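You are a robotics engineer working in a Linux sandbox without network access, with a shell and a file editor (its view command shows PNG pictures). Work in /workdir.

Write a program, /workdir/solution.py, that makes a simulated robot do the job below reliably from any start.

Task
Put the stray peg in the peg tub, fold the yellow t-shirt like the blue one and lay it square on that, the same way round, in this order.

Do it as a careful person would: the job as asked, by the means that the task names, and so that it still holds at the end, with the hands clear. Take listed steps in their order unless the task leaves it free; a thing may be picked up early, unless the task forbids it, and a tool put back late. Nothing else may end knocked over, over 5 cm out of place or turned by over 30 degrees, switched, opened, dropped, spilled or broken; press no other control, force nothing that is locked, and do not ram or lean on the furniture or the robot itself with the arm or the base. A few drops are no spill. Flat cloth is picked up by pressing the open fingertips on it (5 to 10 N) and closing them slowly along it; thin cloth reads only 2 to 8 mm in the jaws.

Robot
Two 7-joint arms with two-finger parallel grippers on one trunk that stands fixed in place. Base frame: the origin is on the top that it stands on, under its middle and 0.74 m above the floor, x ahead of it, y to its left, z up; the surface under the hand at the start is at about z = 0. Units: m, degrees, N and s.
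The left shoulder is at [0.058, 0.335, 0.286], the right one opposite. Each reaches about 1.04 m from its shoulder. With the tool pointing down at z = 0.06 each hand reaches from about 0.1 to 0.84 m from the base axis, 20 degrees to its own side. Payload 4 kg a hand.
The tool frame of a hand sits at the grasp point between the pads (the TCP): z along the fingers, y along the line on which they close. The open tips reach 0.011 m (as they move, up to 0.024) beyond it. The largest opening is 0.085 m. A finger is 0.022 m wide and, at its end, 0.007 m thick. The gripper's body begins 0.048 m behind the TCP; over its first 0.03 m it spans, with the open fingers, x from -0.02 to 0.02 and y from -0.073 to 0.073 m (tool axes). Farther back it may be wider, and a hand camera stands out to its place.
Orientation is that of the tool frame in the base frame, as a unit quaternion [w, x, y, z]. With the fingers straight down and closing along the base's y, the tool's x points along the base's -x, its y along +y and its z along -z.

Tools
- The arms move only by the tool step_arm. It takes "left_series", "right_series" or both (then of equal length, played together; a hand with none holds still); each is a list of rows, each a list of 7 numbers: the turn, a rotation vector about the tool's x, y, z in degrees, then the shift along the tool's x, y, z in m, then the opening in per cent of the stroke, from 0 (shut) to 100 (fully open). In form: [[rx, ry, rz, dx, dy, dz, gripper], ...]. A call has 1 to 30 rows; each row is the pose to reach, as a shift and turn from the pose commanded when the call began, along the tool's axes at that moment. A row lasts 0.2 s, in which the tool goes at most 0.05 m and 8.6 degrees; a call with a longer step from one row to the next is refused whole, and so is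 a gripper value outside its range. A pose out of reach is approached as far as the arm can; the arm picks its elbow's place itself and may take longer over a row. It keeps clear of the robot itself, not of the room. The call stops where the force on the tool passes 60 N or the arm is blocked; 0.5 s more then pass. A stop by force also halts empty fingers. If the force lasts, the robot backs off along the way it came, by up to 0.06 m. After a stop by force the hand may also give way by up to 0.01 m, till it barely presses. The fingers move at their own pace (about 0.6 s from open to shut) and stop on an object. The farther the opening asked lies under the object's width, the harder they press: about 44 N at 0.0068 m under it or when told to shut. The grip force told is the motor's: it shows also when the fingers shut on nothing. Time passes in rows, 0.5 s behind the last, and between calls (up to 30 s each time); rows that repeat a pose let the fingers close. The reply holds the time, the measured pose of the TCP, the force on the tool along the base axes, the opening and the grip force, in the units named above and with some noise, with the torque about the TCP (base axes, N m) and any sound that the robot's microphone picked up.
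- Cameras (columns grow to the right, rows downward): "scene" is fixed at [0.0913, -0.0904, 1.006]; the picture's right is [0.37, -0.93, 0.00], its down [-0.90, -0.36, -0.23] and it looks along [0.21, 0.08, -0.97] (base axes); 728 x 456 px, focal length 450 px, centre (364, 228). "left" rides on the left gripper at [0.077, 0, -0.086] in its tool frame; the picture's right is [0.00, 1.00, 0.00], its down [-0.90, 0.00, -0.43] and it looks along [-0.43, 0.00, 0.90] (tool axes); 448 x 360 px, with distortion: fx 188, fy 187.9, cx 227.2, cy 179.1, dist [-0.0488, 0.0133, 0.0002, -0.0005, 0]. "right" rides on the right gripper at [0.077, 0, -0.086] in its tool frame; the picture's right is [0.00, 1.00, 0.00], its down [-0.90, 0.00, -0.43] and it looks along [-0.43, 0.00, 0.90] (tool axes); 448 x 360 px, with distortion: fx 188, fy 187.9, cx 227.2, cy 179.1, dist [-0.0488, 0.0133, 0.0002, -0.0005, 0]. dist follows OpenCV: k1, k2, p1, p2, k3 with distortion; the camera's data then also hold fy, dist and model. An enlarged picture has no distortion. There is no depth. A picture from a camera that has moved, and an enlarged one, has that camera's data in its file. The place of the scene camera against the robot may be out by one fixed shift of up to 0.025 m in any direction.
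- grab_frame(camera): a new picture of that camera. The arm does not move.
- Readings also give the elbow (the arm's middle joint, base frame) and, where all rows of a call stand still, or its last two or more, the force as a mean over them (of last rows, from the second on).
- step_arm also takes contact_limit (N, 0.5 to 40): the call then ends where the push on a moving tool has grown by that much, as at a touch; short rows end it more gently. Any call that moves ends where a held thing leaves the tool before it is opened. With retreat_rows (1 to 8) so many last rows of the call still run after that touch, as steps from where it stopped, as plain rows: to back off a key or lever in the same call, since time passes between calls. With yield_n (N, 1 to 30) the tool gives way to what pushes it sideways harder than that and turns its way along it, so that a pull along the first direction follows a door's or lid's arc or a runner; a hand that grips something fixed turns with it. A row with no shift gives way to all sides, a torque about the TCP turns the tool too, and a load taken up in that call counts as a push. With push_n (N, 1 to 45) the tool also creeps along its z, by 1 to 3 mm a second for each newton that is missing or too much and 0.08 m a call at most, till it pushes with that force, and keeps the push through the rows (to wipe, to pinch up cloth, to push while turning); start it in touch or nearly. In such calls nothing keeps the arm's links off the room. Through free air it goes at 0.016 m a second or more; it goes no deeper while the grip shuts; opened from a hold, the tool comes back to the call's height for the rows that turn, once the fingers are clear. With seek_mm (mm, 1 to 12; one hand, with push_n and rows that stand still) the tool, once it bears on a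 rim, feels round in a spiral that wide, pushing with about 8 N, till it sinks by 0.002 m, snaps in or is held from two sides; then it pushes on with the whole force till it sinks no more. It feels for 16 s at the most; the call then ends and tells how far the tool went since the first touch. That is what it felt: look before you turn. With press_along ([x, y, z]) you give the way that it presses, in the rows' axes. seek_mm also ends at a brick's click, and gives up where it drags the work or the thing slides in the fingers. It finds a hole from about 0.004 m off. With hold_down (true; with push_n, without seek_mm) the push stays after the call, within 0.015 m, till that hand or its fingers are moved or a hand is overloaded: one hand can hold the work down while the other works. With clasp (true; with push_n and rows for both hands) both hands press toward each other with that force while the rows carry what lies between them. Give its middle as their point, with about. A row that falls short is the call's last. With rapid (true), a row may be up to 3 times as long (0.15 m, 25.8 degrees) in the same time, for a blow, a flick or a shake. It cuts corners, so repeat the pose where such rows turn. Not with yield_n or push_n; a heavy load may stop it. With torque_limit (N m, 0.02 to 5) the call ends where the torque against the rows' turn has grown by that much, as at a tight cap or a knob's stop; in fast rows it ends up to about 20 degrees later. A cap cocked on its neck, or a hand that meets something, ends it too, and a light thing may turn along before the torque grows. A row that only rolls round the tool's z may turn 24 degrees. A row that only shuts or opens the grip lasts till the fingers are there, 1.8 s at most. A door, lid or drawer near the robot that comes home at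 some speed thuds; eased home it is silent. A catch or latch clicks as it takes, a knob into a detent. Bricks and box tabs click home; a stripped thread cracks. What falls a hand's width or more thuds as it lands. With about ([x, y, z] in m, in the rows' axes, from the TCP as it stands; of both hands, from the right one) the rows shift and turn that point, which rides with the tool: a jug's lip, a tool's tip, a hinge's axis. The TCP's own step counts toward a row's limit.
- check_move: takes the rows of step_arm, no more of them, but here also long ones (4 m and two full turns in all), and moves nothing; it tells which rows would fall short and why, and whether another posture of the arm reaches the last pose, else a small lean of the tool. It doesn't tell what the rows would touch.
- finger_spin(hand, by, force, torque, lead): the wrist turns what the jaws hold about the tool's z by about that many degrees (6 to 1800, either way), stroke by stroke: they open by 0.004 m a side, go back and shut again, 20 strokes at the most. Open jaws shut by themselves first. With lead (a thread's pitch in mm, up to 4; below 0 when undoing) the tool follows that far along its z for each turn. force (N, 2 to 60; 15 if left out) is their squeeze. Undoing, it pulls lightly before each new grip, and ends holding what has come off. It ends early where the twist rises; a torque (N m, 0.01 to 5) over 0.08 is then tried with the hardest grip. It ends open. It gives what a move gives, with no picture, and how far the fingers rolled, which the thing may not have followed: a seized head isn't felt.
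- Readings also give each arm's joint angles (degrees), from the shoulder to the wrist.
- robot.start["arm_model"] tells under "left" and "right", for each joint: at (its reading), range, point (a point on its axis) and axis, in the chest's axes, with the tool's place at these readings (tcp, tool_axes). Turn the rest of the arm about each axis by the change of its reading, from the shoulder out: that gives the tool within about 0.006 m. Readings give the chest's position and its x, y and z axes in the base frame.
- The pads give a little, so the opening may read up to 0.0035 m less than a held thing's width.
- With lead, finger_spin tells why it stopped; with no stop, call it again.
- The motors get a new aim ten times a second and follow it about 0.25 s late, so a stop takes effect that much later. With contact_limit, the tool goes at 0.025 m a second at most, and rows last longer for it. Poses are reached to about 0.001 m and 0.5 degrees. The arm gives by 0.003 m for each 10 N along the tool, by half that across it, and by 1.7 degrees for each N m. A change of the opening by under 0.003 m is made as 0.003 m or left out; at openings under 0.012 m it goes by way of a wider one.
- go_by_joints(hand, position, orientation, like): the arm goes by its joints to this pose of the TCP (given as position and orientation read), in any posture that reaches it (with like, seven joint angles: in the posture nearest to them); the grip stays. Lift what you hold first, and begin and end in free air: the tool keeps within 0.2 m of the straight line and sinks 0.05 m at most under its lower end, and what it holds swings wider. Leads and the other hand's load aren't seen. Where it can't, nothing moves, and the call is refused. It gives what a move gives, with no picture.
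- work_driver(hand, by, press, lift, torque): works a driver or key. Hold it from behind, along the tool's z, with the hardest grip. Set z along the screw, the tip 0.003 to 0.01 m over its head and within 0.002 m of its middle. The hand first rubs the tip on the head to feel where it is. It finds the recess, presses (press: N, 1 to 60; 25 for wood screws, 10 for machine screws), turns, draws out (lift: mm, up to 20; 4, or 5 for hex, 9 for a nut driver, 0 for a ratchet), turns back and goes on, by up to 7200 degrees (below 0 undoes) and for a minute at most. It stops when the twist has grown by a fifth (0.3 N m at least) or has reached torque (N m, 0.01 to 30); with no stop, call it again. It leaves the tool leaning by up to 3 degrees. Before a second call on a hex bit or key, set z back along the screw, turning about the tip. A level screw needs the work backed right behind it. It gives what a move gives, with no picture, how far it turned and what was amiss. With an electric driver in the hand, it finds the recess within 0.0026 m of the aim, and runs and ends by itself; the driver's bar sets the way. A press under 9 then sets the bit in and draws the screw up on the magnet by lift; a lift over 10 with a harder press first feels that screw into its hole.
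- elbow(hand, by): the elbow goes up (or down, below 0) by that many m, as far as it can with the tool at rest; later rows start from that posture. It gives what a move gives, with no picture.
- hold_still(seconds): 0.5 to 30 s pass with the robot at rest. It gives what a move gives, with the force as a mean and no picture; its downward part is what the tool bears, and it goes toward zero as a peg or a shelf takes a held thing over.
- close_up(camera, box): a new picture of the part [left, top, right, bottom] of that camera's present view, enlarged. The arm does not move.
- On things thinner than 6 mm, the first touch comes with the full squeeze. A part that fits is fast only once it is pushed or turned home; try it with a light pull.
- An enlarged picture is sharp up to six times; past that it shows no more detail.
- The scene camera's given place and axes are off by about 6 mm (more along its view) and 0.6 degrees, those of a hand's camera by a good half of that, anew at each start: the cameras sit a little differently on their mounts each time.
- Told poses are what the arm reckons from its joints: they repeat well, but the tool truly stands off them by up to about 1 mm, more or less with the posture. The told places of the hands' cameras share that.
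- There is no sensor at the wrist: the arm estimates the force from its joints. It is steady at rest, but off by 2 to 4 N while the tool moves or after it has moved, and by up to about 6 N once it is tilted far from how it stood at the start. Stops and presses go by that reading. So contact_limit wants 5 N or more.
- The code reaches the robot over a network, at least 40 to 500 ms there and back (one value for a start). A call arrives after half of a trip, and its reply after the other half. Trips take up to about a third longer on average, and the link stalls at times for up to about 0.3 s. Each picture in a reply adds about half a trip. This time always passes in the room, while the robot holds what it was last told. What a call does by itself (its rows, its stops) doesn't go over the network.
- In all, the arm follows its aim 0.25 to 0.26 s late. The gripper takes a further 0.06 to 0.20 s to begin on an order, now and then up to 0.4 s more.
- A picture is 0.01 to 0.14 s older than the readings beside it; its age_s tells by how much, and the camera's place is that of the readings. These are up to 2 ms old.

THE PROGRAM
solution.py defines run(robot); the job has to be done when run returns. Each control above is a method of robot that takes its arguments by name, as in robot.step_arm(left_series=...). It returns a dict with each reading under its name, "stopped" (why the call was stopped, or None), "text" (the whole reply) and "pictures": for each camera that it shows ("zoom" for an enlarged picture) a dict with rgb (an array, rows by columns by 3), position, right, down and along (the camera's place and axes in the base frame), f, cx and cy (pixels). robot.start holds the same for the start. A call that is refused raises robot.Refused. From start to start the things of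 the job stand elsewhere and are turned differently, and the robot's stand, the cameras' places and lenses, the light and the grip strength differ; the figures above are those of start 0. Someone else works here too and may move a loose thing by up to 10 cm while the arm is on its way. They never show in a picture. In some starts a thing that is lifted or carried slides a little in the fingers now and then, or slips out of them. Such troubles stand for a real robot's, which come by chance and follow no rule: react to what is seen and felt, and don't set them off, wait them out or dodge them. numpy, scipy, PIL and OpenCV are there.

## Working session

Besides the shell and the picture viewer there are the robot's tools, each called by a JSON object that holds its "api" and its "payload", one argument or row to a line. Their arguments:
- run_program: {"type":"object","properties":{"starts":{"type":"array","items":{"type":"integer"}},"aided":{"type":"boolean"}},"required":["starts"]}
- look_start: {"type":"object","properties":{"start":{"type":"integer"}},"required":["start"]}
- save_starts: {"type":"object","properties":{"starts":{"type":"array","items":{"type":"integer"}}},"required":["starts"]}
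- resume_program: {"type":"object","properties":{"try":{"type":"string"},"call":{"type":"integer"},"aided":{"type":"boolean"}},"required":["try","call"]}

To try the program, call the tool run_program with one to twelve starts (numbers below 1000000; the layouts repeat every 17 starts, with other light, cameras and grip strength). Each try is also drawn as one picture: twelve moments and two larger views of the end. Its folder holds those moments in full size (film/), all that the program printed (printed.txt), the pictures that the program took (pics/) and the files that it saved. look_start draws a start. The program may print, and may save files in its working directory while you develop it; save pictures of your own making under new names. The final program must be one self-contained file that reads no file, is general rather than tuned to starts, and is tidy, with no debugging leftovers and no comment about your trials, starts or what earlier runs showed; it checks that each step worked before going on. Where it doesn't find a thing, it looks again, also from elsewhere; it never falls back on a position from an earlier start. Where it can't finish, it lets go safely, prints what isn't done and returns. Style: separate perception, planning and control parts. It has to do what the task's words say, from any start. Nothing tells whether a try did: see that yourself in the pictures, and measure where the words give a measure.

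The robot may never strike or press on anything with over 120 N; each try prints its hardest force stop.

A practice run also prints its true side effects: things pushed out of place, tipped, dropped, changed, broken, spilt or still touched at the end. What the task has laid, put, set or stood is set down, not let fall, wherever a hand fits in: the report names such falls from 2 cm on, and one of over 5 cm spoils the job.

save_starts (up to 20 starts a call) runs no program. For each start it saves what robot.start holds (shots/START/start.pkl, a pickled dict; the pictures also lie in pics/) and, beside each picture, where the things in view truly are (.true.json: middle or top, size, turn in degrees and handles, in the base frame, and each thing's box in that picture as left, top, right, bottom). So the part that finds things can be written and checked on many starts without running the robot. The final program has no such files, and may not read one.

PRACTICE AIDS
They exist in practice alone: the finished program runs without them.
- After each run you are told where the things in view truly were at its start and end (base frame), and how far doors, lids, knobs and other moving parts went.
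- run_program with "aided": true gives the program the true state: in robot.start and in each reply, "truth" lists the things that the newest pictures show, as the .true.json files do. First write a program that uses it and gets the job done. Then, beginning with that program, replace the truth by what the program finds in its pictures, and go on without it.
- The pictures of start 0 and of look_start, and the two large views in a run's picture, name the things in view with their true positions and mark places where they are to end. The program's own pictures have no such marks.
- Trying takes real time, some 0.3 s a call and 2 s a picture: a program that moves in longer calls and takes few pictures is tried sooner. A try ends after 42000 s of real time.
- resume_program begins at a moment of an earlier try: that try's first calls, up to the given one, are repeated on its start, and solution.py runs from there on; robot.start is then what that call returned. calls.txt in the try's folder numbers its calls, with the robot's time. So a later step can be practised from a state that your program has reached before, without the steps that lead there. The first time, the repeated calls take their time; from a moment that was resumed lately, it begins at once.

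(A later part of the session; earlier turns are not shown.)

```bash
cd /workdir; cat src/20_reach.py src/30_control.py
```

```text
# ======================================================================================
# Planning: where the hands fit
# ======================================================================================

HAND_BALLS = np.array([[0, 0.02, -0.015, 0.02], [0, -0.02, -0.015, 0.02], [0, 0.036, -0.06, 0.028],
                       [0, -0.036, -0.06, 0.028], [0.078, 0, -0.092, 0.028], [0, 0, -0.12, 0.043],
                       [0, 0, -0.18, 0.046], [0, 0, -0.24, 0.048], [0, 0, -0.3, 0.052]])  # tool frame
RADII = np.r_[HAND_BALLS[:, 3], np.full(5, 0.055), np.full(5, 0.062)]
SLIM_RADII = np.r_[0.008, 0.008, HAND_BALLS[2:, 3]]  # of the hand, where it stands beside a thing
THINGS_TOP = 0.042
ROLL_RANGE = 158
LOOK_SPACING = 0.15
COARSE_LEANS = LEANS[(LEANS % 6 == 0).all(1) & (length(LEANS) <= 60)]


@dataclass
class Layout:
    """What stands on the table and has to be kept clear of."""
    table: Box
    tub: Box
    pile: Box

    @property
    def edge(self):
        return self.table.origin[0] + self.table.size[0] / 2

    def from_things(self, points):
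        return np.minimum(self.tub.distance(points), self.pile.distance(points))

    def lowest(self, xy):
        """How low a closed hand may go at a place."""
        return 0.08 if self.from_things(xy) < 0.035 else 0.0


def balls(hand, pose):
    """Centres of balls that cover a hand, its forearm and its upper arm; the pose may hold many leans."""
    elbow, wrist = arm_points(hand, pose.p, pose.lean)
    held = pose.tcp[..., None, :] + HAND_BALLS[:, :3] @ np.swapaxes(pose.rotation.as_matrix(), -1, -2)
    links = [np.linspace(a, b, 6, axis=-2)[..., 1:, :] for a, b in ((wrist, elbow), (elbow, SHOULDER[hand]))]
    return np.concatenate([held, *links], -2)


def room_between(poses):
    """The distance between the two arms at these poses; with many leans, for each pair of them."""
    a, b = (balls(h, poses[h]) for h in HANDS)
    gaps = cdist(a.reshape(-1, 3), b.reshape(-1, 3)).reshape(-1, len(RADII), *b.shape[:-1])
    return np.squeeze((np.moveaxis(gaps, 1, -2) - RADII[:, None] - RADII).min((-2, -1)))


def awkwardness(layout, hand, pose):
    """Zero for a pose that suits the arm and is clear of the stands, the table and the things on it;
    about 1 where it fails."""
    centres = balls(hand, pose)[..., :-5, :]
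    own = centres[..., :len(HAND_BALLS), :]
    rooms = (from_robot(centres[..., :2]) - RADII[:-5] + excess(centres[..., 2] - 0.36) - 0.013,
             centres[..., 2:, 2] - RADII[2:-5] - 0.015,
             np.hypot(excess(layout.from_things(own[..., :2])), excess(own[..., 2] - THINGS_TOP)) - SLIM_RADII)
    roll = np.abs(pose.side - neutral_side(hand, pose.p, pose.lean))
    return (arm_strain(hand, pose.p, pose.lean) / 4 + excess(0.008 - np.concatenate(rooms, -1).min(-1)) / 0.008
            + excess(roll - ROLL_RANGE + 12) / 12)


def crowding(poses, before=None):
    """Zero where the arms are well clear of each other, also on their way from the poses before;
    about 1 where they would meet."""
    way = [{h: before[h].toward(poses[h], t) for h in HANDS} for t in (0.25, 0.5, 0.75) if before]
    return excess(0.027 - np.min([room_between(q) for q in way + [poses]], 0)) / 0.02


def paired(layout, poses, before=None, pinching=False):
    """Both hands' poses with leans near their own, at which both arms are at ease and clear of each
    other; and what that costs. While pinching, a lean that lifts a fingertip costs more, most for
    the outer one."""
    options, costs = {}, {}
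    for hand, q in poses.items():
        leans = np.vstack([q.lean, COARSE_LEANS])
        away = length(leans - q.lean)
        cost = away / 150 + (away / 45) ** 2 + 3 * awkwardness(layout, hand, replace(q, lean=leans))
        if pinching:
            cost += np.maximum(leans @ q.inward / 20, leans @ q.inward / -8)
        best = np.argsort(cost)[:90]
        options[hand], costs[hand] = replace(q, lean=leans[best]), cost[best]
    total = costs["left"][:, None] + costs["right"] + 3 * crowding(options, before)
    chosen = np.unravel_index(total.argmin(), total.shape)
    return {h: replace(poses[h], lean=options[h].lean[k]) for h, k in zip(HANDS, chosen)}, float(total.min())


def grasp_poses(layout, hand, p, closing, gap):
    """Both ways to stand at p with the fingers closing along a bearing, as upright as there is room
    for; each with a cost. A lean along the closing line lifts one fingertip, so it costs more."""
    leans = LEANS[length(LEANS) <= 50]
    neutral = neutral_side(hand, p, vec(0, 0))
    ways = []
    for side in neutral + wrap(closing + vec(90, -90) - neutral):
        cost = (length(leans) / 150 + (length(leans) / 45) ** 2 + np.abs(leans @ heading(closing)) / 20
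                + 3 * awkwardness(layout, hand, Pose(p, side, leans, gap)))
        ways.append((cost.min(), Pose(p, side, leans[np.argmin(cost)], gap)))
    return ways


def around(spot, reach):
    """The low and the high corner of a square zone of the table."""
    return np.asarray(spot, float) + vec([-reach], [reach])


def viewpoints(zone):
    """Poses of both hands, side by side, from which their cameras show a zone with most to spare."""
    x, z, pitch, roll = (g.ravel() for g in np.meshgrid(np.arange(0.28, 0.53, 0.02), np.arange(0.42, 0.57, 0.02),
                                                        np.arange(-20.0, 13, 2), (0.0, 6, 12)))
    sine, cosine = np.sin(np.radians(pitch)), np.cos(np.radians(pitch))
    eye_x, eye_z = x + 0.077 * cosine - 0.086 * sine, z + 0.077 * sine + 0.086 * cosine
    near, far = (eye_x + eye_z * np.tan(np.radians(pitch + limit)) for limit in (-32.5, 18))
    spare = np.minimum(np.minimum(zone[0, 0] - near, far - zone[1, 0]), 0.06)
    cost = -10 * spare + np.abs(z - 0.48) + np.abs(pitch) / 100 + np.abs(x - 0.38) / 4 + roll / 60
    poses = {}
    for hand in HANDS:
        y = np.clip(zone[:, 1].mean(), 0.06, 0.3) + OUTWARD[hand] * LOOK_SPACING
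        p, lean = np.stack([x, np.full_like(x, y), z], -1), np.stack([pitch, -OUTWARD[hand] * roll], -1)
        best = np.argmin(cost + arm_strain(hand, p, lean))
        poses[hand] = Pose(p[best], 0.0, lean[best], STROKE)
    return poses


# ======================================================================================
# Control
# ======================================================================================

@dataclass
class To:
    """A waypoint; what is left out stays as it is. Without a lean, the hand leans as near to the
    wish as its arm allows. It takes at least so many rows of at most that step to get there."""
    p: np.ndarray = None
    side: float = None
    lean: np.ndarray = None
    gap: float = None
    wish: tuple = (0, 0)
    rows: int = 1
    step: float = None

    def after(self, hand, pose):
        lean = self.lean
        if lean is None:
            lean = pose.lean if self.p is None else easy_lean(hand, self.p, self.wish)
        return Pose(pose.p if self.p is None else self.p, pose.side if self.side is None else self.side,
                    np.array(lean, float), pose.gap if self.gap is None else self.gap)


def to(pose, **how):
    return To(p=pose.p, side=pose.side, lean=pose.lean, gap=pose.gap, **how)


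def joined(stages):
    """One set of ways from several that follow each other."""
    return {hand: [w for stage in stages for w in stage[hand]] for hand in stages[0]}


class Arms:
    """Moves both hands through waypoints given in the base frame."""

    def __init__(self, robot):
        self.robot = robot
        self.state = robot.hold_still(seconds=0.5)
        self.aim = {h: self.measured(h, self.gap(h) if self.gap(h) > 0.015 else 0.0) for h in HANDS}
        self.unsure = set()  # hands whose aim is only known from a reading

    def position(self, hand):
        return self.measured(hand, 0.0).p

    def gap(self, hand):
        return self.state[hand + "_finger_gap"]

    def force(self, hand):
        return np.array(self.state[hand + "_contact_force"])

    def measured(self, hand, gap):
        rotation = Rotation.from_quat(np.roll(self.state[hand + "_orientation"], -1))
        fingers = rotation.apply([0, 0, 1.0])
        lean = unit(fingers[:2]) * np.degrees(np.arccos(np.clip(-fingers[2], -1, 1)))
        side = bearing((tilt(lean).inv() * rotation).apply([1.0, 0, 0]))
        roll = -OUTWARD[hand] * self.state[hand + "_joint angles"][6]
        p = self.state[hand + "_position"] + tip_offset(lean)
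        about = neutral_side(hand, p, lean) + roll
        return Pose(p, about + wrap(side - about), lean, gap)

    @staticmethod
    def between(hand, start, end):
        """Close poses along the straight way, leaning more where the arm would else be cramped."""
        poses = [start.toward(end, t) for t in np.linspace(0, 1, 11)]
        allowed = 0.5 + max(arm_strain(hand, q.p, q.lean) for q in (start, end))
        return [q if arm_strain(hand, q.p, q.lean) <= allowed else replace(q, lean=easy_lean(hand, q.p, q.lean))
                for q in poses]

    def rows(self, ways, fast):
        """The poses, row by row, that take the hands through their waypoints in step."""
        rows = {h: [self.aim[h]] for h in ways}
        for stage in itertools.zip_longest(*ways.values(), fillvalue=To()):
            lines = {h: self.between(h, rows[h][-1], w.after(h, rows[h][-1])) for h, w in zip(ways, stage)}
            needs = [[max(np.hypot(b.side - a.side, length(b.lean - a.lean)) / (22 if fast else 7.5),
                          length(b.p - a.p) / (w.step or (0.12 if fast else 0.045)), w.rows / 10)
                      for a, b in zip(line, line[1:])] for line, w in zip(lines.values(), stage)]
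            passed = np.r_[0, np.cumsum(np.max(needs, 0))]
            marks = np.interp(np.linspace(0, passed[-1], int(np.ceil(passed[-1] - 1e-6)) + 1)[1:], passed, range(11))
            for h, line in lines.items():
                rows[h] += [line[k].toward(line[k + 1], mark - k) for mark in marks for k in [min(int(mark), 9)]]
        return {h: poses[1:] for h, poses in rows.items()}

    def series(self, rows):
        """Rows of poses as the steps from the present aim that the robot takes."""
        out = {}
        for hand, poses in rows.items():
            origin, back = self.aim[hand].tcp, self.aim[hand].rotation.inv()
            out[hand + "_series"] = [[*(back * q.rotation).as_rotvec(degrees=True).tolist(),
                                      *back.apply(q.tcp - origin).tolist(),
                                      float(min(100, 100 * q.gap / STROKE))] for q in poses]
        return out

    def move(self, ways, fast=False, **options):
        """Take each hand of ways through its waypoints; tell whether all were reached."""
        rows = self.rows(ways, fast)
        if fast:
            options["rapid"] = True
        for first in range(0, len(next(iter(rows.values()))), 30):
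            part = {h: poses[first:first + 30] for h, poses in rows.items()}
            self.state = self.robot.step_arm(**self.series(part), **options)
            short = bool(self.state["stopped"]) or "out of reach" in self.state["text"]
            for h, poses in part.items():
                self.aim[h] = self.aim_at_stop(h, poses) if short else poses[-1]
            note(self, list(part))  # DBG
            if short:
                return False
        return True

    def aim_at_stop(self, hand, poses):
        """What a hand aims at after it was stopped on its way through these poses."""
        if "on the row's line" not in self.state["text"]:
            self.unsure.add(hand)
            return self.measured(hand, poses[-1].gap)
        way = [a.toward(b, t) for a, b in zip([self.aim[hand]] + poses, poses) for t in np.linspace(0, 1, 31)]
        place = self.position(hand)
        return min(way, key=lambda q: length(q.p - place))

    def travel(self, ways):
        """Move fast through free air, one hand after the other where the arms would else meet."""
        def room(order):
            now, least = dict(self.aim), 0.03
            for part in order:
                for poses in zip(*self.rows(part, False).values()):
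                    now.update(zip(part, poses))
                    least = min(least, room_between(now))
            return round(float(least), 3)

        orders = [[ways]] + [[{h: ways[h]} for h in hands] for hands in itertools.permutations(ways)]
        if len(max(orders, key=room)) > 1: log('  in turn', [room(o) for o in orders])  # DBG
        return all(self.move(part, fast=True) for part in max(orders, key=room))

    def reaches(self, ways):
        """Whether the robot finds every waypoint in reach of each arm by itself; nothing moves."""
        rows = self.rows(ways, True)
        stride = -(-len(next(iter(rows.values()))) // 30)
        try:
            reply = self.robot.check_move(**self.series({h: r[::-stride][::-1] for h, r in rows.items()}))
        except self.robot.Refused:
            return True
        if "fall short" in reply["text"]: log('  check:', reply['text'][:200])  # DBG
        return all("other arm" in line for line in reply["text"].splitlines() if "fall short" in line)

    def straighten(self, hand):
        """Give an arm its aim anew if that is unsure, or if its elbow has swung aside."""
        joints, aim = self.state[hand + "_joint angles"], self.aim[hand]
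        if abs(joints[2]) < 20 and hand not in self.unsure:
            return
        with suppress(self.robot.Refused):
            self.state = self.robot.go_by_joints(
                hand=hand, position=aim.tcp.tolist(), orientation=np.roll(aim.rotation.as_quat(), 1).tolist(),
                like=[joints[0] - joints[2], joints[1], 0.0, joints[3], 0.0, joints[5], joints[6]])
            self.unsure.discard(hand)
            if self.state["stopped"]:
                self.aim[hand] = self.aim_at_stop(hand, [aim])
        log('  straighten', hand, joints, self.state[hand + "_joint angles"]); note(self, [hand])  # DBG
```

```bash
cd /workdir; cat src/00_head.py src/31_eyes.py src/40_job.py
```

```text
"""Put the stray peg in its tub, then fold the yellow t-shirt like the blue one and lay it on that.

Parts: geometry, perception, planning, control, and the job itself. Units are metres and degrees,
in the robot's base frame.
"""
import itertools
from contextlib import suppress
from dataclasses import dataclass, replace
from functools import cached_property

import cv2
import numpy as np
from scipy import ndimage
from scipy.optimize import least_squares, minimize
from scipy.spatial.distance import cdist
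from scipy.spatial.transform import Rotation


# ======================================================================================
# Geometry
# ======================================================================================

HANDS = ("left", "right")
OTHER = {"left": "right", "right": "left"}
OUTWARD = {"left": 1, "right": -1}
SHOULDER = {"left": np.array([0.06, 0.335, 0.286]), "right": np.array([0.06, -0.335, 0.286])}
STANDS = np.array([[0, 0, 0.048], [0.06, 0.335, 0.055], [0.06, -0.335, 0.055]])  # x, y and radius
UPPER_ARM, FOREARM, HAND_LENGTH = 0.421, 0.314, 0.31
STROKE = 0.085


class Failure(Exception):
    """The job cannot go on."""


def vec(*values):
    return np.array(values, float)


def at(xy, z):
    return vec(xy[0], xy[1], z)


def length(v):
    return np.linalg.norm(v, axis=-1)


def unit(v):
    return np.asarray(v, float) / np.maximum(length(v), 1e-9)[..., None]


def wrap(angle):
    return (angle + 180) % 360 - 180


def bearing(v):
    return float(np.degrees(np.arctan2(v[1], v[0])))


def heading(angle):
    return vec(np.cos(np.radians(angle)), np.sin(np.radians(angle)))


def left_of(v):
    return vec(-v[1], v[0])


def excess(x):
    return np.maximum(x, 0)


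def from_robot(points):
    """Distance of places on the table from the robot's stands."""
    return (length(points[..., None, :] - STANDS[:, :2]) - STANDS[:, 2]).min(-1)


@dataclass
class Frame:
    """A place on the table with a direction; local coordinates are (ahead, to the left)."""
    origin: np.ndarray
    angle: float

    @property
    def axes(self):
        return np.array([heading(self.angle), heading(self.angle + 90)])

    def world(self, local):
        return self.origin + np.asarray(local) @ self.axes

    def local(self, world):
        return (np.asarray(world) - self.origin) @ self.axes.T

    def shifted(self, ahead):
        return replace(self, origin=self.world((ahead, 0)))


@dataclass
class Box(Frame):
    """A rectangular thing on the table; size is (along its direction, across it)."""
    size: np.ndarray
    top: float = 0.0

    def distance(self, points):
        """Distance of points from the outline, below zero inside."""
        d = np.abs(self.local(points)) - self.size / 2
        return length(excess(d)) + np.minimum(d.max(-1), 0)


def same_place(a, b):
    return length(a.origin - b.origin) < 0.012 and abs(wrap(2 * (a.angle - b.angle))) < 20


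@dataclass
class Pose:
    """A hand's pose. p is the place of the fingertips with the height of the TCP; side is the bearing
    of the hand's camera; lean is the tilt of the fingers, as a vector toward where their tips point."""
    p: np.ndarray
    side: float
    lean: np.ndarray
    gap: float

    @property
    def rotation(self):
        return tilt(self.lean) * Rotation.from_euler("xz", [180, self.side], degrees=True)

    @property
    def tcp(self):
        return self.p - tip_offset(self.lean)

    def toward(self, other, t):
        return Pose(self.p + (other.p - self.p) * t, self.side + (other.side - self.side) * t,
                    self.lean + (other.lean - self.lean) * t, other.gap)


def tilt(lean):
    return Rotation.from_rotvec(lean @ vec([0, -1, 0], [1, 0, 0]), degrees=True)


def finger_axis(lean):
    angle = np.radians(length(lean))[..., None]
    return np.concatenate([np.radians(lean) * np.sinc(angle / np.pi), -np.cos(angle)], -1)


def tip_offset(lean):
    return finger_axis(lean) * (0.02, 0.02, 0)


def arm_points(hand, p, lean):
    """Elbow and wrist of an arm that holds its elbow high."""
    wrist = p - tip_offset(lean) - HAND_LENGTH * finger_axis(lean)
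    span = length(wrist - SHOULDER[hand])[..., None]
    along = (wrist - SHOULDER[hand]) / span
    cosine = np.clip((UPPER_ARM ** 2 + span ** 2 - FOREARM ** 2) / (2 * UPPER_ARM * span), -1, 1)
    up = unit(vec(0, 0, 1) - along[..., 2:] * along)
    return SHOULDER[hand] + UPPER_ARM * (cosine * along + np.sqrt(1 - cosine ** 2) * up), wrist


def arm_strain(hand, p, lean):
    """Zero where the arm reaches the pose with ease, else a measure of how far it is from that."""
    elbow, wrist = arm_points(hand, p, lean)
    span = length(wrist - SHOULDER[hand])
    bend = np.degrees(np.arccos(np.clip((unit(wrist - elbow) * finger_axis(lean)).sum(-1), -1, 1)))
    cramped = excess(0.28 - span) + excess(span - 0.715) + excess(-0.08 - elbow[..., 0])
    if hand == "right":
        cramped = cramped + excess(np.minimum(-0.365, p[..., 1] - 0.02) - elbow[..., 1])
    return 200 * cramped + excess(bend - 106) + excess(22 - bend)


LEANS = np.array([v for v in itertools.product(np.arange(-72.0, 73, 2), repeat=2) if np.hypot(*v) <= 72])


def easy_lean(hand, p, wish=(0, 0)):
    """The lean nearest to the wish with which the arm reaches p."""
    wish = np.array(wish, float)
    if arm_strain(hand, p, wish) == 0:
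        return wish
    return LEANS[np.argmin(20 * arm_strain(hand, p, LEANS) + length(LEANS - wish))]


def neutral_side(hand, p, lean):
    """The side in the middle of the wrist's range of roll."""
    out = p - tip_offset(lean) - HAND_LENGTH * finger_axis(lean) - SHOULDER[hand]
    return np.degrees(np.arctan2(out[..., 1], out[..., 0]))


class Eyes:
    """Takes pictures with the hands' cameras and corrects them."""

    def __init__(self, robot):
        self.robot = robot
        self.mounting = {h: np.zeros(6) for h in HANDS}
        self.gains = {h: np.ones(3) for h in HANDS}

    def adjusted(self, view):
        return view.corrected(self.mounting).balanced(self.gains[view.hand])

    def whole(self, hand):
        return View.of(hand, self.robot.grab_frame(camera=hand)["pictures"][hand])

    def close_ups(self, whole, points, zoom=2.4):
        """Enlarged pictures that together show the points."""
        size = vec(*whole.rgb.shape[1::-1])
        pixels = whole.project(points)
        low, high = np.clip([pixels.min(0) - 6, pixels.max(0) + 6], 0, size)
        counts = np.clip(np.ceil((high - low) * zoom / size), 1, 2).astype(int)
        tile = np.maximum((high - low) / counts + 8, size / 5)
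        views = []
        for index in np.ndindex(*counts):
            corner = np.clip(low + (high - low) * (np.array(index) + 0.5) / counts - tile / 2, 0, size - tile)
            box = [int(v) for v in (*corner, *(corner + tile))]
            views.append(View.of(whole.hand, self.robot.close_up(camera=whole.hand, box=box)["pictures"]["zoom"]))
        return views

    def plate(self, views, grid):
        return Plate.of([self.adjusted(v) for v in views], grid)


# ======================================================================================
# The job
# ======================================================================================

WHOLE_TABLE = Grid.over((0.0, -0.8), (0.8, 0.9), 0.003)
MOST_HOLDS = 60  # at spreading the shirt, in all
STRICTNESS = (0.85, 0.9, 0.95, 1.0, 1.0, 1.1)  # the largest fault that is let pass in each go at folding it
WISHES = ((0.06, 0), (0.14, -8), (0.02, 10))  # the y and the direction at which it is best laid, go by go


class Job:
    def __init__(self, robot):
        self.arms, self.eyes = Arms(robot), Eyes(robot)
        self.start_views = [View.of(h, robot.start["pictures"][h]) for h in HANDS]
        self.layout = None
        self.shirt_zone = around((0.4, 0.1), 0.22)
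        self.floor = np.zeros(3)
        self.laid = Laid()
        self.wish = WISHES[0]
        self.missed = []
        self.holds = 0

    # ---- looking ---------------------------------------------------------------------

    def rise(self):
        """Take hands that are near the table up, and away from the robot."""
        low = [h for h, aim in self.arms.aim.items() if aim.p[2] < 0.15]
        if low:
            self.arms.travel({h: [To(p=vec(max(aim.p[0], 0.2), aim.p[1], 0.17), wish=aim.lean)]
                              for h, aim in self.arms.aim.items() if h in low})

    def stand_over(self, zone):
        """Hold both hands high up and side by side, their cameras facing a zone of the table."""
        self.rise()
        ways = {h: [To(p=q.p, side=q.side, wish=q.lean), To(gap=q.gap, rows=2)] for h, q in viewpoints(zone).items()}
        for _ in range(3):
            arrived = self.arms.travel(ways)
            for hand in HANDS:
                self.arms.straighten(hand)
            if arrived:
                break

    def watch(self, zone):
        """Both cameras' whole views of a zone."""
        self.stand_over(zone)
        return [self.eyes.whole(h) for h in HANDS]

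    def shirt_close_ups(self, view):
        plate = self.eyes.plate([view], WHOLE_TABLE)
        shirt = WHOLE_TABLE.points()[shirt_mask(plate, table_top([plate]))]
        return self.eyes.close_ups(view, shirt, 1) if len(shirt) else []

    def survey(self):
        """Calibrate the cameras, and find the table's edges, the tub and the pile."""
        arms, eyes = self.arms, self.eyes
        arms.move({h: [To(p=vec(0.4, 0.1 + 0.19 * OUTWARD[h], 0.42), side=90 * np.sign(arms.aim[h].side),
                          gap=STROKE), To()] for h in HANDS}, fast=True)
        views = [eyes.whole(h) for h in HANDS]
        close = [c for v in views for c in self.shirt_close_ups(v)]
        views += self.watch(around((0.47, 0.1), 0.22))
        close += [c for v in views[2:] for c in self.shirt_close_ups(v)]
        views += self.start_views
        dump('calib', (views, close))  # DBG
        eyes.gains = {h: colour_gains([eyes.plate([v], WHOLE_TABLE) for v in views if v.hand == h]) for h in HANDS}
        eyes.mounting = calibrate([v.balanced(eyes.gains[v.hand]) for v in views + close],
                                  Grid.over((0.1, -0.35), (0.66, 0.65), 0.0015))
        plates = [eyes.plate([v], WHOLE_TABLE) for v in views]
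        self.layout = Layout(table_top(plates), None, None)
        self.note_things(plates)
        for spot in ((0.35, 0.0), (0.35, 0.3), (0.5, 0.0), (0.5, 0.3)):
            if self.layout.tub is None or self.layout.pile is None:
                self.note_things([eyes.plate([v], WHOLE_TABLE) for v in self.watch(around(spot, 0.22))])
        if self.layout.tub is None or self.layout.pile is None:
            raise Failure("the tub or the pile was not found")
        log('layout', self.layout)  # DBG

    def note_things(self, plates):
        """Bring the places of the tub and the pile up to date, each from the best view of it."""
        for name, find in (("tub", find_tub), ("pile", find_pile)):
            known = getattr(self.layout, name)
            found = [(length(box.origin - p.eye[:2]), k, box) for k, p in enumerate(plates)
                     for box in [find(p, self.layout.table)]
                     if box is not None and (known is None or (box.size > known.size - 0.012).all())]
            if found and (known is None or not same_place(known, min(found)[2])):
                setattr(self.layout, name, min(found)[2])

    def plate_near(self, hand, spot, reach=0.16):
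        """A fine top view round a spot, from where the hand is."""
        grid = Grid.over(spot - reach, spot + reach, 0.001)
        return self.eyes.plate([self.eyes.whole(hand)], grid)

    # ---- the peg ---------------------------------------------------------------------

    def search_peg(self):
        """The peg's box where it lies about, or None."""
        fine = Grid.over((0.0, -0.6), (0.7, 0.7), 0.0015)
        for spot in ((0.25, 0.0), (0.45, 0.0), (0.25, 0.3)):
            views = self.watch(around(spot, 0.2))
            self.note_things([self.eyes.plate([v], WHOLE_TABLE) for v in views])
            for view in views[::-1]:
                below = np.array([(x, view.position[1] + y, 0) for x in (0.04, 0.66) for y in (-0.35, 0.2)])
                peg = find_peg(self.eyes.plate([view] + self.eyes.close_ups(view, below, 1.6), fine), self.layout.table)
                if peg is not None:
                    return peg
        return None

    def handiest(self, hand, p, closing, gap):
        """The easier of the two poses at p in which a hand closes along a bearing."""
        side = self.arms.aim[hand].side
        ways = grasp_poses(self.layout, hand, p, closing, gap)
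        return min(ways, key=lambda way: way[0] + abs(way[1].side - side) / 500)[1]

    def pick_peg(self, hand, peg, confirmed):
        """Go over the peg, aim anew till it lies where it was seen, and take it; tell if it is held.
        A place that is confirmed from above is kept to even if the peg cannot be made out from close by."""
        arms = self.arms
        for _ in range(4):
            grasp = self.handiest(hand, at(peg.origin, 0.026), peg.angle + 90, 0.034)
            log('peg', peg, grasp, awkwardness(self.layout, hand, grasp))  # DBG
            over = grasp.p - 0.135 * finger_axis(grasp.lean)
            arms.travel({hand: [To(p=over, side=grasp.side, wish=grasp.lean, gap=0.05), To()],
                         OTHER[hand]: [to(ASIDE[OTHER[hand]])]})
            found = find_peg(self.plate_near(hand, peg.origin), self.layout.table)
            if found is None and not confirmed:
                return False
            aimed, peg = peg, found or peg
            if same_place(peg, aimed):
                break
        else:
            return False
        slant = abs(finger_axis(grasp.lean)[:2] @ heading(peg.angle + 90))
        place = at(peg.origin, 0.026 + slant * grasp.gap / 4)
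        side = grasp.side + wrap(2 * (peg.angle - grasp.side)) / 2
        return arms.move({hand: [To(p=place - 0.05 * finger_axis(grasp.lean), side=side, lean=grasp.lean, gap=grasp.gap, rows=3),
                                 To(p=place, lean=grasp.lean, rows=3), To(gap=0, rows=4)]}) and self.holds_peg(hand)

    def holds_peg(self, hand):
        return 0.005 < self.arms.gap(hand) < 0.025

    def set_peg_in_tub(self, hand):
        """Carry the held peg, level as it lay, over the tub's middle and lower it till it touches."""
        arms = self.arms
        grasp, tub = arms.aim[hand], self.layout.tub
        height = grasp.p[2]
        if not arms.move({hand: [To(p=at(grasp.p, 0.11), wish=grasp.lean)]}):
            return
        for _ in range(4):
            side = self.handiest(hand, at(tub.origin, height), tub.angle + 90, 0.0).side
            lean = easy_lean(hand, at(tub.origin, height), Frame(vec(0, 0), side - grasp.side).world(grasp.lean))
            if not arms.move({hand: [To(p=at(tub.origin, 0.13), side=side, wish=lean), To()]}):
                return
            aimed, tub = tub, find_tub_below(self.plate_near(hand, tub.origin, 0.22), tub)
            log('tub', tub)  # DBG
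            if tub is None:
                tub = self.look_for_tub(hand, aimed)
            elif same_place(tub, aimed):
                break
        self.layout.tub = tub
        if self.holds_peg(hand) and arms.move({hand: [To(p=at(tub.origin, height + 0.016), lean=lean)]}):
            arms.move({hand: [To(p=at(tub.origin, height - 0.002), lean=lean, rows=4)]}, contact_limit=6)
            arms.move({hand: [To(p=arms.aim[hand].p + vec(0, 0, 0.001), lean=lean, gap=0.028, rows=3),
                              To(p=at(tub.origin, 0.1), lean=lean), To(p=at(tub.origin, 0.22), wish=lean)]})

    def look_for_tub(self, hand, tub):
        """Look from higher up for a tub that is no longer where it was."""
        self.arms.move({hand: [To(p=at(tub.origin, 0.36)), To()]})
        return find_tub(self.eyes.plate([self.eyes.whole(hand)], WHOLE_TABLE), self.layout.table) or tub

    def peg_is_stowed(self, hand):
        """Look into the tub from close above."""
        tub = self.layout.tub
        if length(self.arms.position(hand)[:2] - tub.origin) > 0.03:
            self.arms.travel({hand: [To(p=at(tub.origin, 0.22)), To()], OTHER[hand]: [to(ASIDE[OTHER[hand]])]})
        return peg_in_tub(self.plate_near(hand, tub.origin), tub)

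    def stow_peg(self):
        peg = None
        for _ in range(6):
            before, peg, tub = peg, self.search_peg(), self.layout.tub
            hand = "right" if (peg or tub).origin[1] + tub.origin[1] < 0.3 else "left"
            held = peg is not None and self.pick_peg(hand, peg, before is not None and same_place(peg, before))
            if held:
                self.set_peg_in_tub(hand)
            self.let_go(hand)
            if (held or peg is None) and self.peg_is_stowed(hand):
                return
        raise Failure("the peg could not be put in the tub")

    def recheck_peg(self):
        """Make sure that the cloth has not swept the peg out of the tub."""
        if not self.peg_is_stowed("right" if self.layout.tub.origin[1] < 0.15 else "left"):
            self.stow_peg()

    def let_go(self, hand):
        """Open a hand, having first lowered to the table whatever it still holds."""
        aim = self.arms.aim[hand]
        if aim.gap == 0:
            if self.arms.gap(hand) > EMPTY and aim.p[2] > 0.035:
                self.arms.move({hand: [To(p=at(aim.p, 0.08), wish=aim.lean)]})
                self.arms.move({hand: [To(p=at(aim.p, 0.028), wish=aim.lean)]}, contact_limit=6)
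            self.arms.move({hand: [To(gap=0.028, rows=3)]})
```

```bash
cd /workdir; cat src/41_cloth.py src/22_fold.py
```

```text
    # ---- handling cloth --------------------------------------------------------------

    def look_at_shirt(self, lowest=-0.015):
        """See how the shirt lies, from a place where both cameras see all of it; its edge lies no lower than given."""
        eyes, table = self.eyes, self.layout.table
        for turn, spot in enumerate((None, None, None, (0.36, 0.3), (0.48, 0.0), None)):
            views = self.watch(self.shirt_zone if spot is None else around(spot, 0.22))
            wide = [eyes.plate([v], WHOLE_TABLE) for v in views]
            self.note_things(wide)
            masks = [shirt_mask(p, table) for p in wide]
            if (masks[0] & masks[1]).sum() * WHOLE_TABLE.cell ** 2 < 0.008:
                continue
            places = WHOLE_TABLE.cells[masks[0] | masks[1]]
            cut = WHOLE_TABLE.cells[np.logical_or(*(m & ~morph(p.seen, cv2.MORPH_ERODE, 2) for p, m in zip(wide, masks)))]
            reaches = np.vstack([places, cut + 0.03 * unit(cut - places.mean(0))])
            self.shirt_zone = np.array([reaches.min(0), reaches.max(0)])
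            if len(cut): log('  cut', self.shirt_zone.round(2).tolist())  # DBG
            if len(cut) and turn < 2:
                continue
            grid = Grid.over(places.min(0) - 0.03, places.max(0) + 0.03, 0.00125)
            plates = [eyes.plate([v] + eyes.close_ups(v, WHOLE_TABLE.points()[m]), grid) for v, m in zip(views, masks)]
            relief = relief_of(plates, [shirt_mask(p, table) for p in plates], lowest, max(0.105, lowest + 0.07))
            if relief is None:
                continue
            if relief.area > 0.085:
                self.floor = lowest_plane(relief)
            relief = levelled(relief, self.floor, (plates[0].eye + plates[1].eye) / 2)
            snapshot(self, plates, relief)  # DBG
            return Sighting(relief, self.layout.edge)
        raise Failure("the yellow shirt was not found")

    def holding(self):
        return [h for h in HANDS if self.arms.aim[h].gap == 0 and self.arms.gap(h) > EMPTY]

    def approach(self, pinches):
        """Waypoints to just over the pinches; a hand without one stands aside."""
        return {h: [To(p=pinches[h].p - 0.06 * finger_axis(pinches[h].lean), side=pinches[h].side,
                       lean=pinches[h].lean, gap=pinches[h].gap)] if h in pinches else [to(ASIDE[h])]
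                for h in HANDS}

    def descent(self, pinches):
        """Waypoints that set the open fingertips on the cloth and close them along the table."""
        ways = {}
        for hand, q in pinches.items():
            slant = abs(finger_axis(q.lean)[:2] @ heading(q.side + 90))
            p = q.p + vec(0, 0, slant * q.gap / 4)
            ways[hand] = [To(p=p - depth * finger_axis(q.lean), lean=q.lean, rows=2) for depth in (0.012, 0)]
            ways[hand] += [To(p=p + (q.end - p) * t, lean=q.lean, gap=q.gap * (1 - t)) for t in (0.25, 0.5, 0.75, 1, 1)]
        return ways

    def can_reach(self, pinches):
        ways = self.approach(pinches)
        for hand, q in pinches.items():
            ways[hand].append(to(q))
        return self.arms.reaches(ways)

    def pinch(self, pinches, least):
        """Pinch the cloth, farther in with a hand that gets less than so thick a fold; tell whether every hand has it."""
        if not self.arms.move(self.descent(pinches)):
            return False
        again = {h: replace(q, p=q.p + at(0.013 * q.inward, 0)) for h, q in pinches.items() if self.arms.gap(h) < least}
        if again:
            log('MISSED', list(again))  # DBG
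            lift = {h: [To(p=pinches[h].p - 0.03 * finger_axis(q.lean), lean=q.lean, rows=2),
                        To(p=q.p - 0.04 * finger_axis(q.lean), lean=q.lean, gap=q.gap, rows=4)] for h, q in again.items()}
            self.arms.move(joined([lift, self.descent(again)]))
        return set(self.holding()) == set(pinches)

    def release(self, sweep=(0, 0)):
        """Open the closed hands, stroke the cloth that stands up in them down by sweep, and rise."""
        ways = {}
        for hand, aim in self.arms.aim.items():
            if aim.gap == 0:
                thickness = min(self.arms.gap(hand), 0.009)
                swept = aim.p + at(sweep, thickness)
                ways[hand] = [To(p=aim.p + vec(0, 0, 0.002), lean=aim.lean, gap=0.021, rows=3),
                              To(p=(aim.p + swept) / 2, lean=aim.lean, gap=max(0.021, 4.5 * thickness)),
                              To(p=swept, lean=aim.lean), To(p=swept + vec(0, 0, 0.06), lean=aim.lean)]
        if ways:
            self.arms.move(ways, fast=True)

    def abreast(self, middle, angle, span, z, sides, **how):
        """One waypoint for each hand of sides: span apart, across the direction angle."""
        ways = {}
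        for hand, side in sides.items():
            xy = middle + heading(angle + 90) * OUTWARD[hand] * span / 2
            p = at(xy, max(z, self.layout.lowest(xy)))
            neutral = neutral_side(hand, p, vec(0, 0))
            ways[hand] = [To(p=p, side=np.clip(side + angle, neutral - 140, neutral + 140), **how)]
        return ways

    def hang_up(self, hold):
        """Lift the pinched shirt and turn it to hang across the table."""
        ends = np.array([q.end[:2] for q in hold.pinches.values()])
        span, goal = length(ends[0] - ends[-1]), self.hanging_place()
        stages = [self.abreast(ends.mean(0) + (goal - ends.mean(0)) * t ** 1.3, -hold.turn * (1 - t), span * 0.97,
                               TIP_ON_TABLE + (HANG_HEIGHT - TIP_ON_TABLE) * t ** 0.8,
                               {h: t * hold.sides[h] + (1 - t) * (q.side + hold.turn) for h, q in hold.pinches.items()},
                               step=0.05) for t in (0.1, 0.3, 0.55, 0.8, 1)]
        self.arms.move(joined(stages))

    def hanging_place(self):
        between = (self.layout.tub.origin[1] + self.layout.pile.origin[1]) / 2
        return vec(min(0.42, self.layout.edge - 0.1), np.clip(between, 0.03, 0.14))

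    def span(self):
        return float(length(self.arms.position("left") - self.arms.position("right")))

    def stretch(self, hold):
        """Draw the hands apart till the cloth between them is taut."""
        widest = HEM_TAUT if hold.kind in BY_HEM else 0.52
        self.arms.move(self.abreast(self.hanging_place(), 0, widest, HANG_HEIGHT, hold.sides, step=0.015), contact_limit=6)

    def lay(self, place, span, apart, sides, kind):
        """Lay the hanging shirt, which is span wide, with the hands so far apart; its lower end trails."""
        path = laying_path(self.layout, place, span, kind)
        start, now = place.world((path[0][0], 0)), np.mean([self.arms.aim[h].p[:2] for h in sides], 0)
        stages = [self.abreast(now + (start - now) * t, place.angle * t, apart, path[0][1], sides)
                  for t in (np.linspace(0, 1, 4)[1:] if kind == "turn" else [1])]
        stages += [self.abreast(place.world((ahead, 0)), place.angle, apart - place.slack * (ahead < 0.1), z, sides,
                                rows=rows) for (ahead, z), rows in zip(path[1:], (3, 2, 2, 1, 1))]
        cloth = place.world(np.vstack([footprint(span, kind), (hanging_length(span) - 0.03, 0)]))
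        self.shirt_zone = np.array([cloth.min(0) - 0.02, cloth.max(0)])
        return self.arms.move(joined(stages))

    def put_down(self, sides, hold=None):
        """Lay the shirt down from whichever hands hold it, and let go."""
        kind, face_up = (hold.kind, hold.face_up) if hold else ("corners", None)
        taut = self.span()
        for _ in range(3):
            hands = self.holding()
            if not hands:
                break
            span = apart = taut - 0.012 if len(hands) == 2 else 0.0
            spans = (0.4, 0.6) if kind == "sleeves" else (HEM_WIDTH - 0.08, HEM_WIDTH + 0.06)
            if not spans[0] < span < spans[1]:
                kind, face_up = "corners", None
            if kind in BY_HEM:
                span = HEM_WIDTH
            if len(hands) == 1:
                self.arms.move({OTHER[hands[0]]: [To(gap=0.03, rows=2), to(ASIDE[OTHER[hands[0]]])]}, fast=True)
            place = laying_place(self.layout, span, hands, kind, self.wish)
            log('lay', kind, hands, round(span, 3), place.origin.round(3), round(place.angle), place.slack)  # DBG
            if self.lay(place, span, apart, {h: sides[h] for h in hands}, kind) or self.arms.aim[hands[0]].p[2] < 0.085:
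                self.laid = Laid(place, kind, 1 + self.laid.times * (kind == self.laid.kind), span,
                                 {h: hold.sleeves[h] if hold else 0.0 for h in hands}, face_up)
                return self.release(-0.025 * heading(place.angle))
        self.laid = Laid()
        self.let_go_of_all()

    def let_go_of_all(self):
        for hand in HANDS:
            self.let_go(hand)

    def shake_out(self, hold):
        """Pinch, lift, stretch and lay the shirt."""
        if not self.pinch(hold.pinches, THIN_FOLD if hold.kind in BY_HEM else THICK_FOLD):
            self.missed += [q.p[:2] for h, q in hold.pinches.items() if h not in self.holding()]
            return self.release()
        self.missed = []
        self.hang_up(hold)
        if len(self.holding()) == 2:
            self.stretch(hold)
        held_snapshot(self)  # DBG
        self.put_down(hold.sides, hold)

    def go_to_first(self, options):
        """Take the hands over the pinches of the first hold or move that is in reach and keeps off
        places where a pinch has just failed; returns it, or None."""
        for option in itertools.islice(options, 16):
            fresh = all(length(q.p[:2] - xy) > 0.015 for q in option.pinches.values() for xy in self.missed)
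            if fresh and self.can_reach(option.pinches):
                log('PLAN', getattr(option, 'kind', 'move'), {h: (q.p[:2].round(3).tolist(), round(q.side), q.lean.round().tolist()) for h, q in option.pinches.items()}, np.round(list(getattr(option, 'sleeves', {}).values()), 1), round(getattr(option, 'turn', 0)), round(option.cost, 2)); dump('hold%02d' % _N[0], option)  # DBG
                if self.arms.travel(self.approach(option.pinches)):
                    return option
                self.stand_over(self.shirt_zone)
        return None

    # ---- the shirt -------------------------------------------------------------------

    def spread(self):
        """Work the shirt till it lies flat, face down, its collar away from the robot."""
        before = self.holds
        while self.holds < MOST_HOLDS:
            seen = self.look_at_shirt()
            ready = self.laid.kind == "hem" and not seen.face_up and abs(seen.fit.angle) < 42
            if seen.lies_flat() and ready and (self.holds - before > 8 or not seen.cuffed):
                return seen
            self.holds += 1
            hold = self.go_to_first(spreading_holds(self.layout, seen, self.laid))
            if hold is None:
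                self.missed, self.laid = [], Laid()
            else:
                self.shake_out(hold)
        raise Failure("the yellow shirt could not be spread flat")

    def make(self, moves, least=THICK_FOLD):
        """Make the first of the moves that is in reach; tell whether the cloth was held throughout."""
        move = self.go_to_first(moves)
        self.laid = Laid(kind="fold")
        if move is None:
            return False
        if not self.pinch(move.pinches, least):
            self.release()
            return False
        done = self.arms.move({h: [to(poses[h], step=0.03) for poses in move.path] for h in move.pinches})
        done = done and set(self.holding()) == set(move.pinches)
        if done or all(self.arms.aim[h].p[2] < 0.16 for h in self.holding()):
            self.release(move.sweep if done else (0, 0))
        else:
            self.bring_back()
        return done

    def bring_back(self):
        """Take a shirt that is left hanging from the hands back to the free part of the table."""
        sides = {h: self.arms.aim[h].side for h in self.holding()}
        self.arms.travel({h: [To(p=aim.p + vec(0.06, 0, 0.1), wish=aim.lean)] for h, aim in self.arms.aim.items()})
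        self.put_down(sides)

    def turn_in_sides(self, seen, half):
        """Fold in the sleeves and the sides, the second so as to make up for the first; returns the
        frame in which the shirt then lies, or None."""
        if not self.make(side_folds(self.layout, seen, seen.fit, 1, half), THIN_FOLD):
            return None
        frame, seen = seen.fit, self.look_at_shirt()
        strip = Strip.of(seen.relief, frame).by_open_side(1)
        wider = np.median(strip.sides(-0.22, -0.06)[:, 0]) - half
        log('HALF wider %.0f' % (wider * 1000), 'shift', (frame.local(strip.world((-0.2, 0)))[1] * 1000).round(), round(strip.angle - frame.angle, 1), strip.sides(-0.38, -0.3).mean(0).round(3))  # DBG
        if abs(wider) < 0.035 and self.make(side_folds(self.layout, seen, strip, -1, half - 0.6 * wider), THIN_FOLD):
            return strip
        return None

    def fold_across(self, frame, size, allowed):
        """Fold a neat strip in two; returns the strip as it lay when its hem was lifted, or None."""
        for _ in range(2):
            strip = Strip.of(self.look_at_shirt(0.0).relief, frame).squared(-0.3, -0.05).with_overhang(self.layout.edge)
            log('STRIP', strip.extent.round(3), *['%d/%d' % tuple(strip.edges(x - 0.04, x) * 1000) for x in np.arange(0, -0.4, -0.05)], show(strip_faults(strip, size)))  # DBG
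            if max(strip_faults(strip, size).values()) > allowed:
                break
            back = draw_back(self.layout, strip)
            if self.make(cross_folds(self.layout, strip, size[0], back)):
                return strip.shifted(-back)
        return None

    def carry_to_pile(self, strip, size, allowed):
        """Lay the folded strip on the pile if it is neat; tell whether that is done."""
        self.shirt_zone = around(strip.world((-0.11, 0)), 0.15)
        for _ in range(2):
            packet = Strip.of(self.look_at_shirt(0.004).relief, strip, strip.hidden).squared(-0.21, -0.05)
            log('PACKET', round(packet.angle - strip.angle, 1), 'hid %.3f' % strip.hidden, packet.extent.round(3), *['%d/%d' % tuple(packet.edges(x - 0.04, x) * 1000) for x in np.arange(0, -0.25, -0.05)], show(packet_faults(packet, size)))  # DBG
            if max(packet_faults(packet, size).values()) > allowed:
                break
            if self.make(carries(self.layout, packet, self.look_at_pile())):
                return True
        return False

    def look_at_pile(self):
        """Measure the pile's top shirt closely."""
        for shift in ((0, 0), (-0.06, 0), (0.06, 0)):
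            views = self.watch(around(self.layout.pile.origin + shift, 0.15))
            self.note_things([self.eyes.plate([v], WHOLE_TABLE) for v in views])
            middle = self.layout.pile.origin
            grid = Grid.over(middle - 0.22, middle + 0.22, 0.00125)
            rim = np.array([at(middle + 0.14 * heading(a), 0.04) for a in range(0, 360, 30)])
            pile = measure_pile([self.eyes.plate([v] + self.eyes.close_ups(v, rim, 1), grid) for v in views], self.floor)
            log('PILE', pile)  # DBG
            if pile is not None:
                self.layout.pile = pile
                return pile
        raise Failure("the blue shirt was not found")

    def fold_and_stack(self, allowed):
        """One go at the shirt; tell whether it ends on the pile. It is given up where a step goes wrong
        or leaves a fault that is larger than allowed."""
        seen = self.spread()
        size = self.look_at_pile().size - GROWTH
        frame = self.turn_in_sides(seen, (size[1] - SWELLING) / 2)
        strip = frame and self.fold_across(frame, size - (0, SWELLING), allowed)
        return strip is not None and self.carry_to_pile(strip, size, allowed)

    def faults_on_pile(self):
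        """How far the shirt is from lying neatly on the pile, which may have been moved meanwhile."""
        pile = self.layout.pile
        self.shirt_zone = around(pile.origin, 0.15)
        relief = self.look_at_shirt(pile.top + 0.002).relief
        plates = [self.eyes.plate([self.eyes.whole(h)], WHOLE_TABLE) for h in HANDS]
        final = Strip.of(relief, pile); log('FINAL', final.extent.round(3), *['%d/%d' % tuple(final.edges(x - 0.04, x) * 1000) for x in np.arange(0.12, -0.12, -0.05)], show(stack_faults(relief, pile)), 'blue %.1f' % (stray_blue(plates, pile) / 0.0005)); dump('pile', pile)  # DBG
        return {**stack_faults(relief, pile), "pile moved": stray_blue(plates, pile) / 0.0005}

    def stack_shirt(self):
        """Fold and stack the shirt till it is seen to lie neatly; the first goes are judged most strictly."""
        for allowed, wish in zip(STRICTNESS, itertools.cycle(WISHES)):
            self.wish = wish
            if self.fold_and_stack(allowed + 0.15) and max(self.faults_on_pile().values()) < allowed:
                return
        raise Failure("the yellow shirt does not lie neatly on the pile")

    def retire(self):
        """Set down whatever is still held, and take the hands up and clear."""
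        self.let_go_of_all()
        self.stand_over(around((0.4, 0.1), 0.22))


def run(robot):
    job = Job(robot)
    peg, shirt = "put the peg in the tub", "fold the yellow t-shirt and lay it on the blue one"
    steps = ((job.survey, (peg, shirt)), (job.stow_peg, (peg, shirt)), (job.stack_shirt, (shirt,)), (job.recheck_peg, (peg,)))
    for step, left_to_do in steps:
        try:
            step()
        except Exception as trouble:  # whatever it is, the hands must still let go safely
            print(f"Not done: {'; '.join(left_to_do)} ({trouble}).")
            import traceback; log(traceback.format_exc())  # DBG
            break
    else:
        print("Done: the peg is in the tub and the yellow t-shirt lies folded on the blue one.")
    with suppress(robot.Refused):
        job.retire()


# ======================================================================================
# Planning: folding and stacking
# ======================================================================================

THICK_BITE = 0.027
SWELLING = 0.009  # of a strip's width, as it is folded in two
GROWTH = vec(0.008, 0.008)  # of the folded shirt, in length and in width, as it is carried and laid
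# For each hand, the angles by which its pinch may be turned, and what they cost.
NO_TURNS = {h: [(0, 0)] for h in HANDS}
SIDE_TURNS = {h: [(angle, abs(angle) / 100) for angle in (0, -30, 30, -60, 60)] for h in HANDS}
CORNER_TURNS = {h: list(zip(OUTWARD[h] * vec(0, -25, -50, 25, 50), (0, 0.15, 0.55, 0.6, 2.6))) for h in HANDS}
ASIDE = {"left": Pose(vec(0.42, 0.5, 0.42), 0.0, vec(0, 0), STROKE),
         "right": Pose(vec(0.5, -0.22, 0.38), 0.0, vec(0, 0), STROKE)}


@dataclass
class Move:
    """Pinches, the poses through which each hand then goes, and the way it strokes on letting go."""
    pinches: dict
    path: list
    sweep: np.ndarray
    cost: float


def arch(start, end, rise, last):
    """Points of an arch from a pinch on the table to the height last."""
    t = np.linspace(0.2, 1, 5)[:, None]
    ahead = 0.2 * t + 0.4 * (1 - np.cos(np.pi * t))
    return np.c_[start + (end - start) * ahead, TIP_ON_TABLE + (last - TIP_ON_TABLE) * t + rise * np.sin(np.pi * t)]


def leaned(layout, pinches, wishes):
    """The pinches and the poses that follow them, with leans that suit both arms all the way; and their cost."""
    planned = [paired(layout, wish) for wish in wishes]
    needed = {h: np.mean([poses[h].lean @ heading(poses[h].side) for poses, _ in planned[len(planned) // 2:]])
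              for h in HANDS}
    pinches = {h: replace(q, lean=np.clip(0.7 * needed[h], -28, 28) * heading(q.side)) for h, q in pinches.items()}
    pinches, pinch_cost = paired(layout, pinches, pinching=True)
    path, costs = [{h: replace(q, p=q.end) for h, q in pinches.items()}], []
    for wish, (poses, cost) in zip(wishes, planned):
        if crowding(poses, path[-1]) > 0.4:
            poses, cost = paired(layout, wish, path[-1])
        path.append(poses)
        costs.append(cost)
    return pinches, path[1:], pinch_cost + max(costs) + np.mean(costs)


def on_corners(poses, pinches):
    """The poses, shifted so that fingers which lean sideways as they pinch have their low corners on the spot."""
    shifts = {h: 0.009 * np.clip(q.lean @ heading(q.side) / 15, -1, 1) for h, q in pinches.items()}
    return {h: replace(q, p=q.p + at(shifts[h] * heading(q.side), 0)) for h, q in poses.items()}


def two_handed(layout, spots, turns, route, sweep):
    """Moves in which both hands pinch their spots, turned by one of their turns at its cost, and then
    follow a route. That gives for each waypoint their places, their turn, and the lean they prefer."""
    ways = [[(cost / 4 + more, q) for angle, more in turns[h] if can_pinch(layout, turned(spots[h], angle))
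             for cost, q in pinch_poses(layout, h, turned(spots[h], angle))] for h in HANDS]
    pairs = [(a + b, {"left": left, "right": right}) for (a, left), (b, right) in itertools.product(*ways)]
    moves = []
    for basic, pinches in sorted(pairs, key=lambda pair: pair[0] + paired(layout, pair[1], pinching=True)[1])[:14]:
        wishes = [{h: Pose(places[h], q.side + turn, lean, 0) for h, q in pinches.items()} for places, turn, lean in route]
        pinches, path, cost = leaned(layout, pinches, wishes)
        moves.append(Move(on_corners(pinches, pinches), [on_corners(q, pinches) for q in path], sweep, basic + cost))
    return moves


def easiest(moves):
    return sorted((move for move in moves if move.cost < 9), key=lambda move: move.cost)


def side_folds(layout, seen, frame, sign, half):
    """Moves that take one side (sign 1 for the left) by its sleeve and its hem and lay it on the back.
    The fold is to lie half from the middle at the chest, and a little nearer at the hem; the hands
    stop short by what its bend takes up."""
    inward = -sign * frame.axes[1]
    side = Strip.of(seen.relief, Frame(frame.origin, bearing(inward)))
    sleeve = max((s for s in seen.spots if s.xy[0] < layout.edge - 0.02),
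                 key=lambda s: sign * frame.local(s.xy)[1] - 0.5 * abs(frame.local(s.xy)[0] + 0.09))
    hem = seen.farthest(heading(frame.angle + 130 * sign))
    spots = pinchable(layout, seen, [edge_bite(side, side.local(sleeve.xy)[1], THICK_BITE),
                                     edge_bite(side, side.local(hem.xy)[1] + 0.007 * sign)], 0.07)
    if spots is None:
        return []
    outs = [sign * frame.local(s.held)[1] - half - more for s, more in zip(spots, (0.004, -0.003))]
    arches = [arch(s.held, s.held + 2 * out * inward, 0.8 * out, 0.033 + 0.1 * out) for s, out in zip(spots, outs)]
    moves = []
    for hands in itertools.permutations(HANDS):
        route = [(dict(zip(hands, places)), 0, vec(0, 0)) for places in zip(*arches)]
        moves += two_handed(layout, dict(zip(hands, spots)), SIDE_TURNS, route, 0.018 * inward)
    return easiest(moves)


def draw_back(layout, strip):
    """How far a strip has to be drawn back so that, once folded, it cannot slide off the table."""
    overhang = strip.world((strip.collar, 0))[0] - layout.edge
    return overhang - 0.015 if overhang > 0.035 else 0.0


def cross_folds(layout, strip, long, back):
    """Moves that draw the strip back so far and bring its hem up its back, so that it ends as long as asked."""
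    hem, fold = strip.hem, strip.collar - long - 0.017
    edges, middle = strip.edges(hem + 0.01, hem + 0.05), strip.edges(-0.2, -0.04).mean()
    spots, ways = {}, []
    for hand, edge in zip(HANDS, edges):
        spots[hand] = edge_bite(strip, edge - 0.018 * OUTWARD[hand], THICK_BITE)
        along, across = strip.local(spots[hand].held)
        start, end = strip.shifted(-back).world([(along, across), (2 * fold - along, across + middle - edges.mean())])
        ways.append(([at(start, 0.034)] if back else []) + list(arch(start, end, 0.115, 0.055)))
    route = [(dict(zip(HANDS, places)), 0, vec(0, 0)) for places in zip(*ways)]
    return easiest(two_handed(layout, spots, CORNER_TURNS, route, 0.018 * strip.axes[0]))


def carries(layout, packet, pile):
    """Moves that lift the folded shirt by its fold and lay it, turned face up, on the pile."""
    fold = packet.extent[0]
    long = packet.collar - fold + GROWTH[0] / 2
    across = dict(zip(HANDS, packet.edges(fold, fold + 0.04) + (-0.015, 0.015)))
    spots = {h: edge_bite(packet, v, THICK_BITE) for h, v in across.items()}
    pinched = {h: packet.local(spot.held)[0] for h, spot in spots.items()}
    held = np.mean(list(pinched.values()))
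    hanging = pile.top + long + 0.04
    end = long / 2 + 0.011 - (held - fold)

    def waypoint(frame, along, z, lean, upright=1.0):
        """The hand that holds nearer to the collar stays lower while the shirt hangs, and behind once it lies."""
        places = {h: at(frame.world((along - (1 - upright) * (pinched[h] - held), v)), z - upright * (pinched[h] - held))
                  for h, v in across.items()}
        return places, wrap(frame.angle - packet.angle), -lean * frame.axes[0]

    best = []
    for start in -long / 2 + vec(-0.014, -0.002, 0.012):
        between = Frame((packet.world((held + 0.08, 0)) + pile.world((start + 0.08, 0))) / 2,
                        packet.angle + wrap(pile.angle - packet.angle) / 2)
        route = [waypoint(packet, held + 0.025, 0.12, 0), waypoint(packet, held + 0.1, long + 0.03, 0),
                 waypoint(packet, held + 0.09, hanging, 5), waypoint(between, 0, hanging, 15)]
        route += [waypoint(pile, along, z, 22, upright) for along, z, upright in (
            (start, hanging, 1), (start, hanging - 0.025, 1), (start + 0.4 * long, hanging - 0.025 - 0.4 * long, 0.6),
            (end - 0.03, pile.top + 0.055, 0.1), (end, pile.top + 0.035, 0))]
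        best = easiest(two_handed(layout, spots, NO_TURNS, route, 0.03 * pile.axes[0]))
        if best and best[0].cost < 5:
            break
    return best
```

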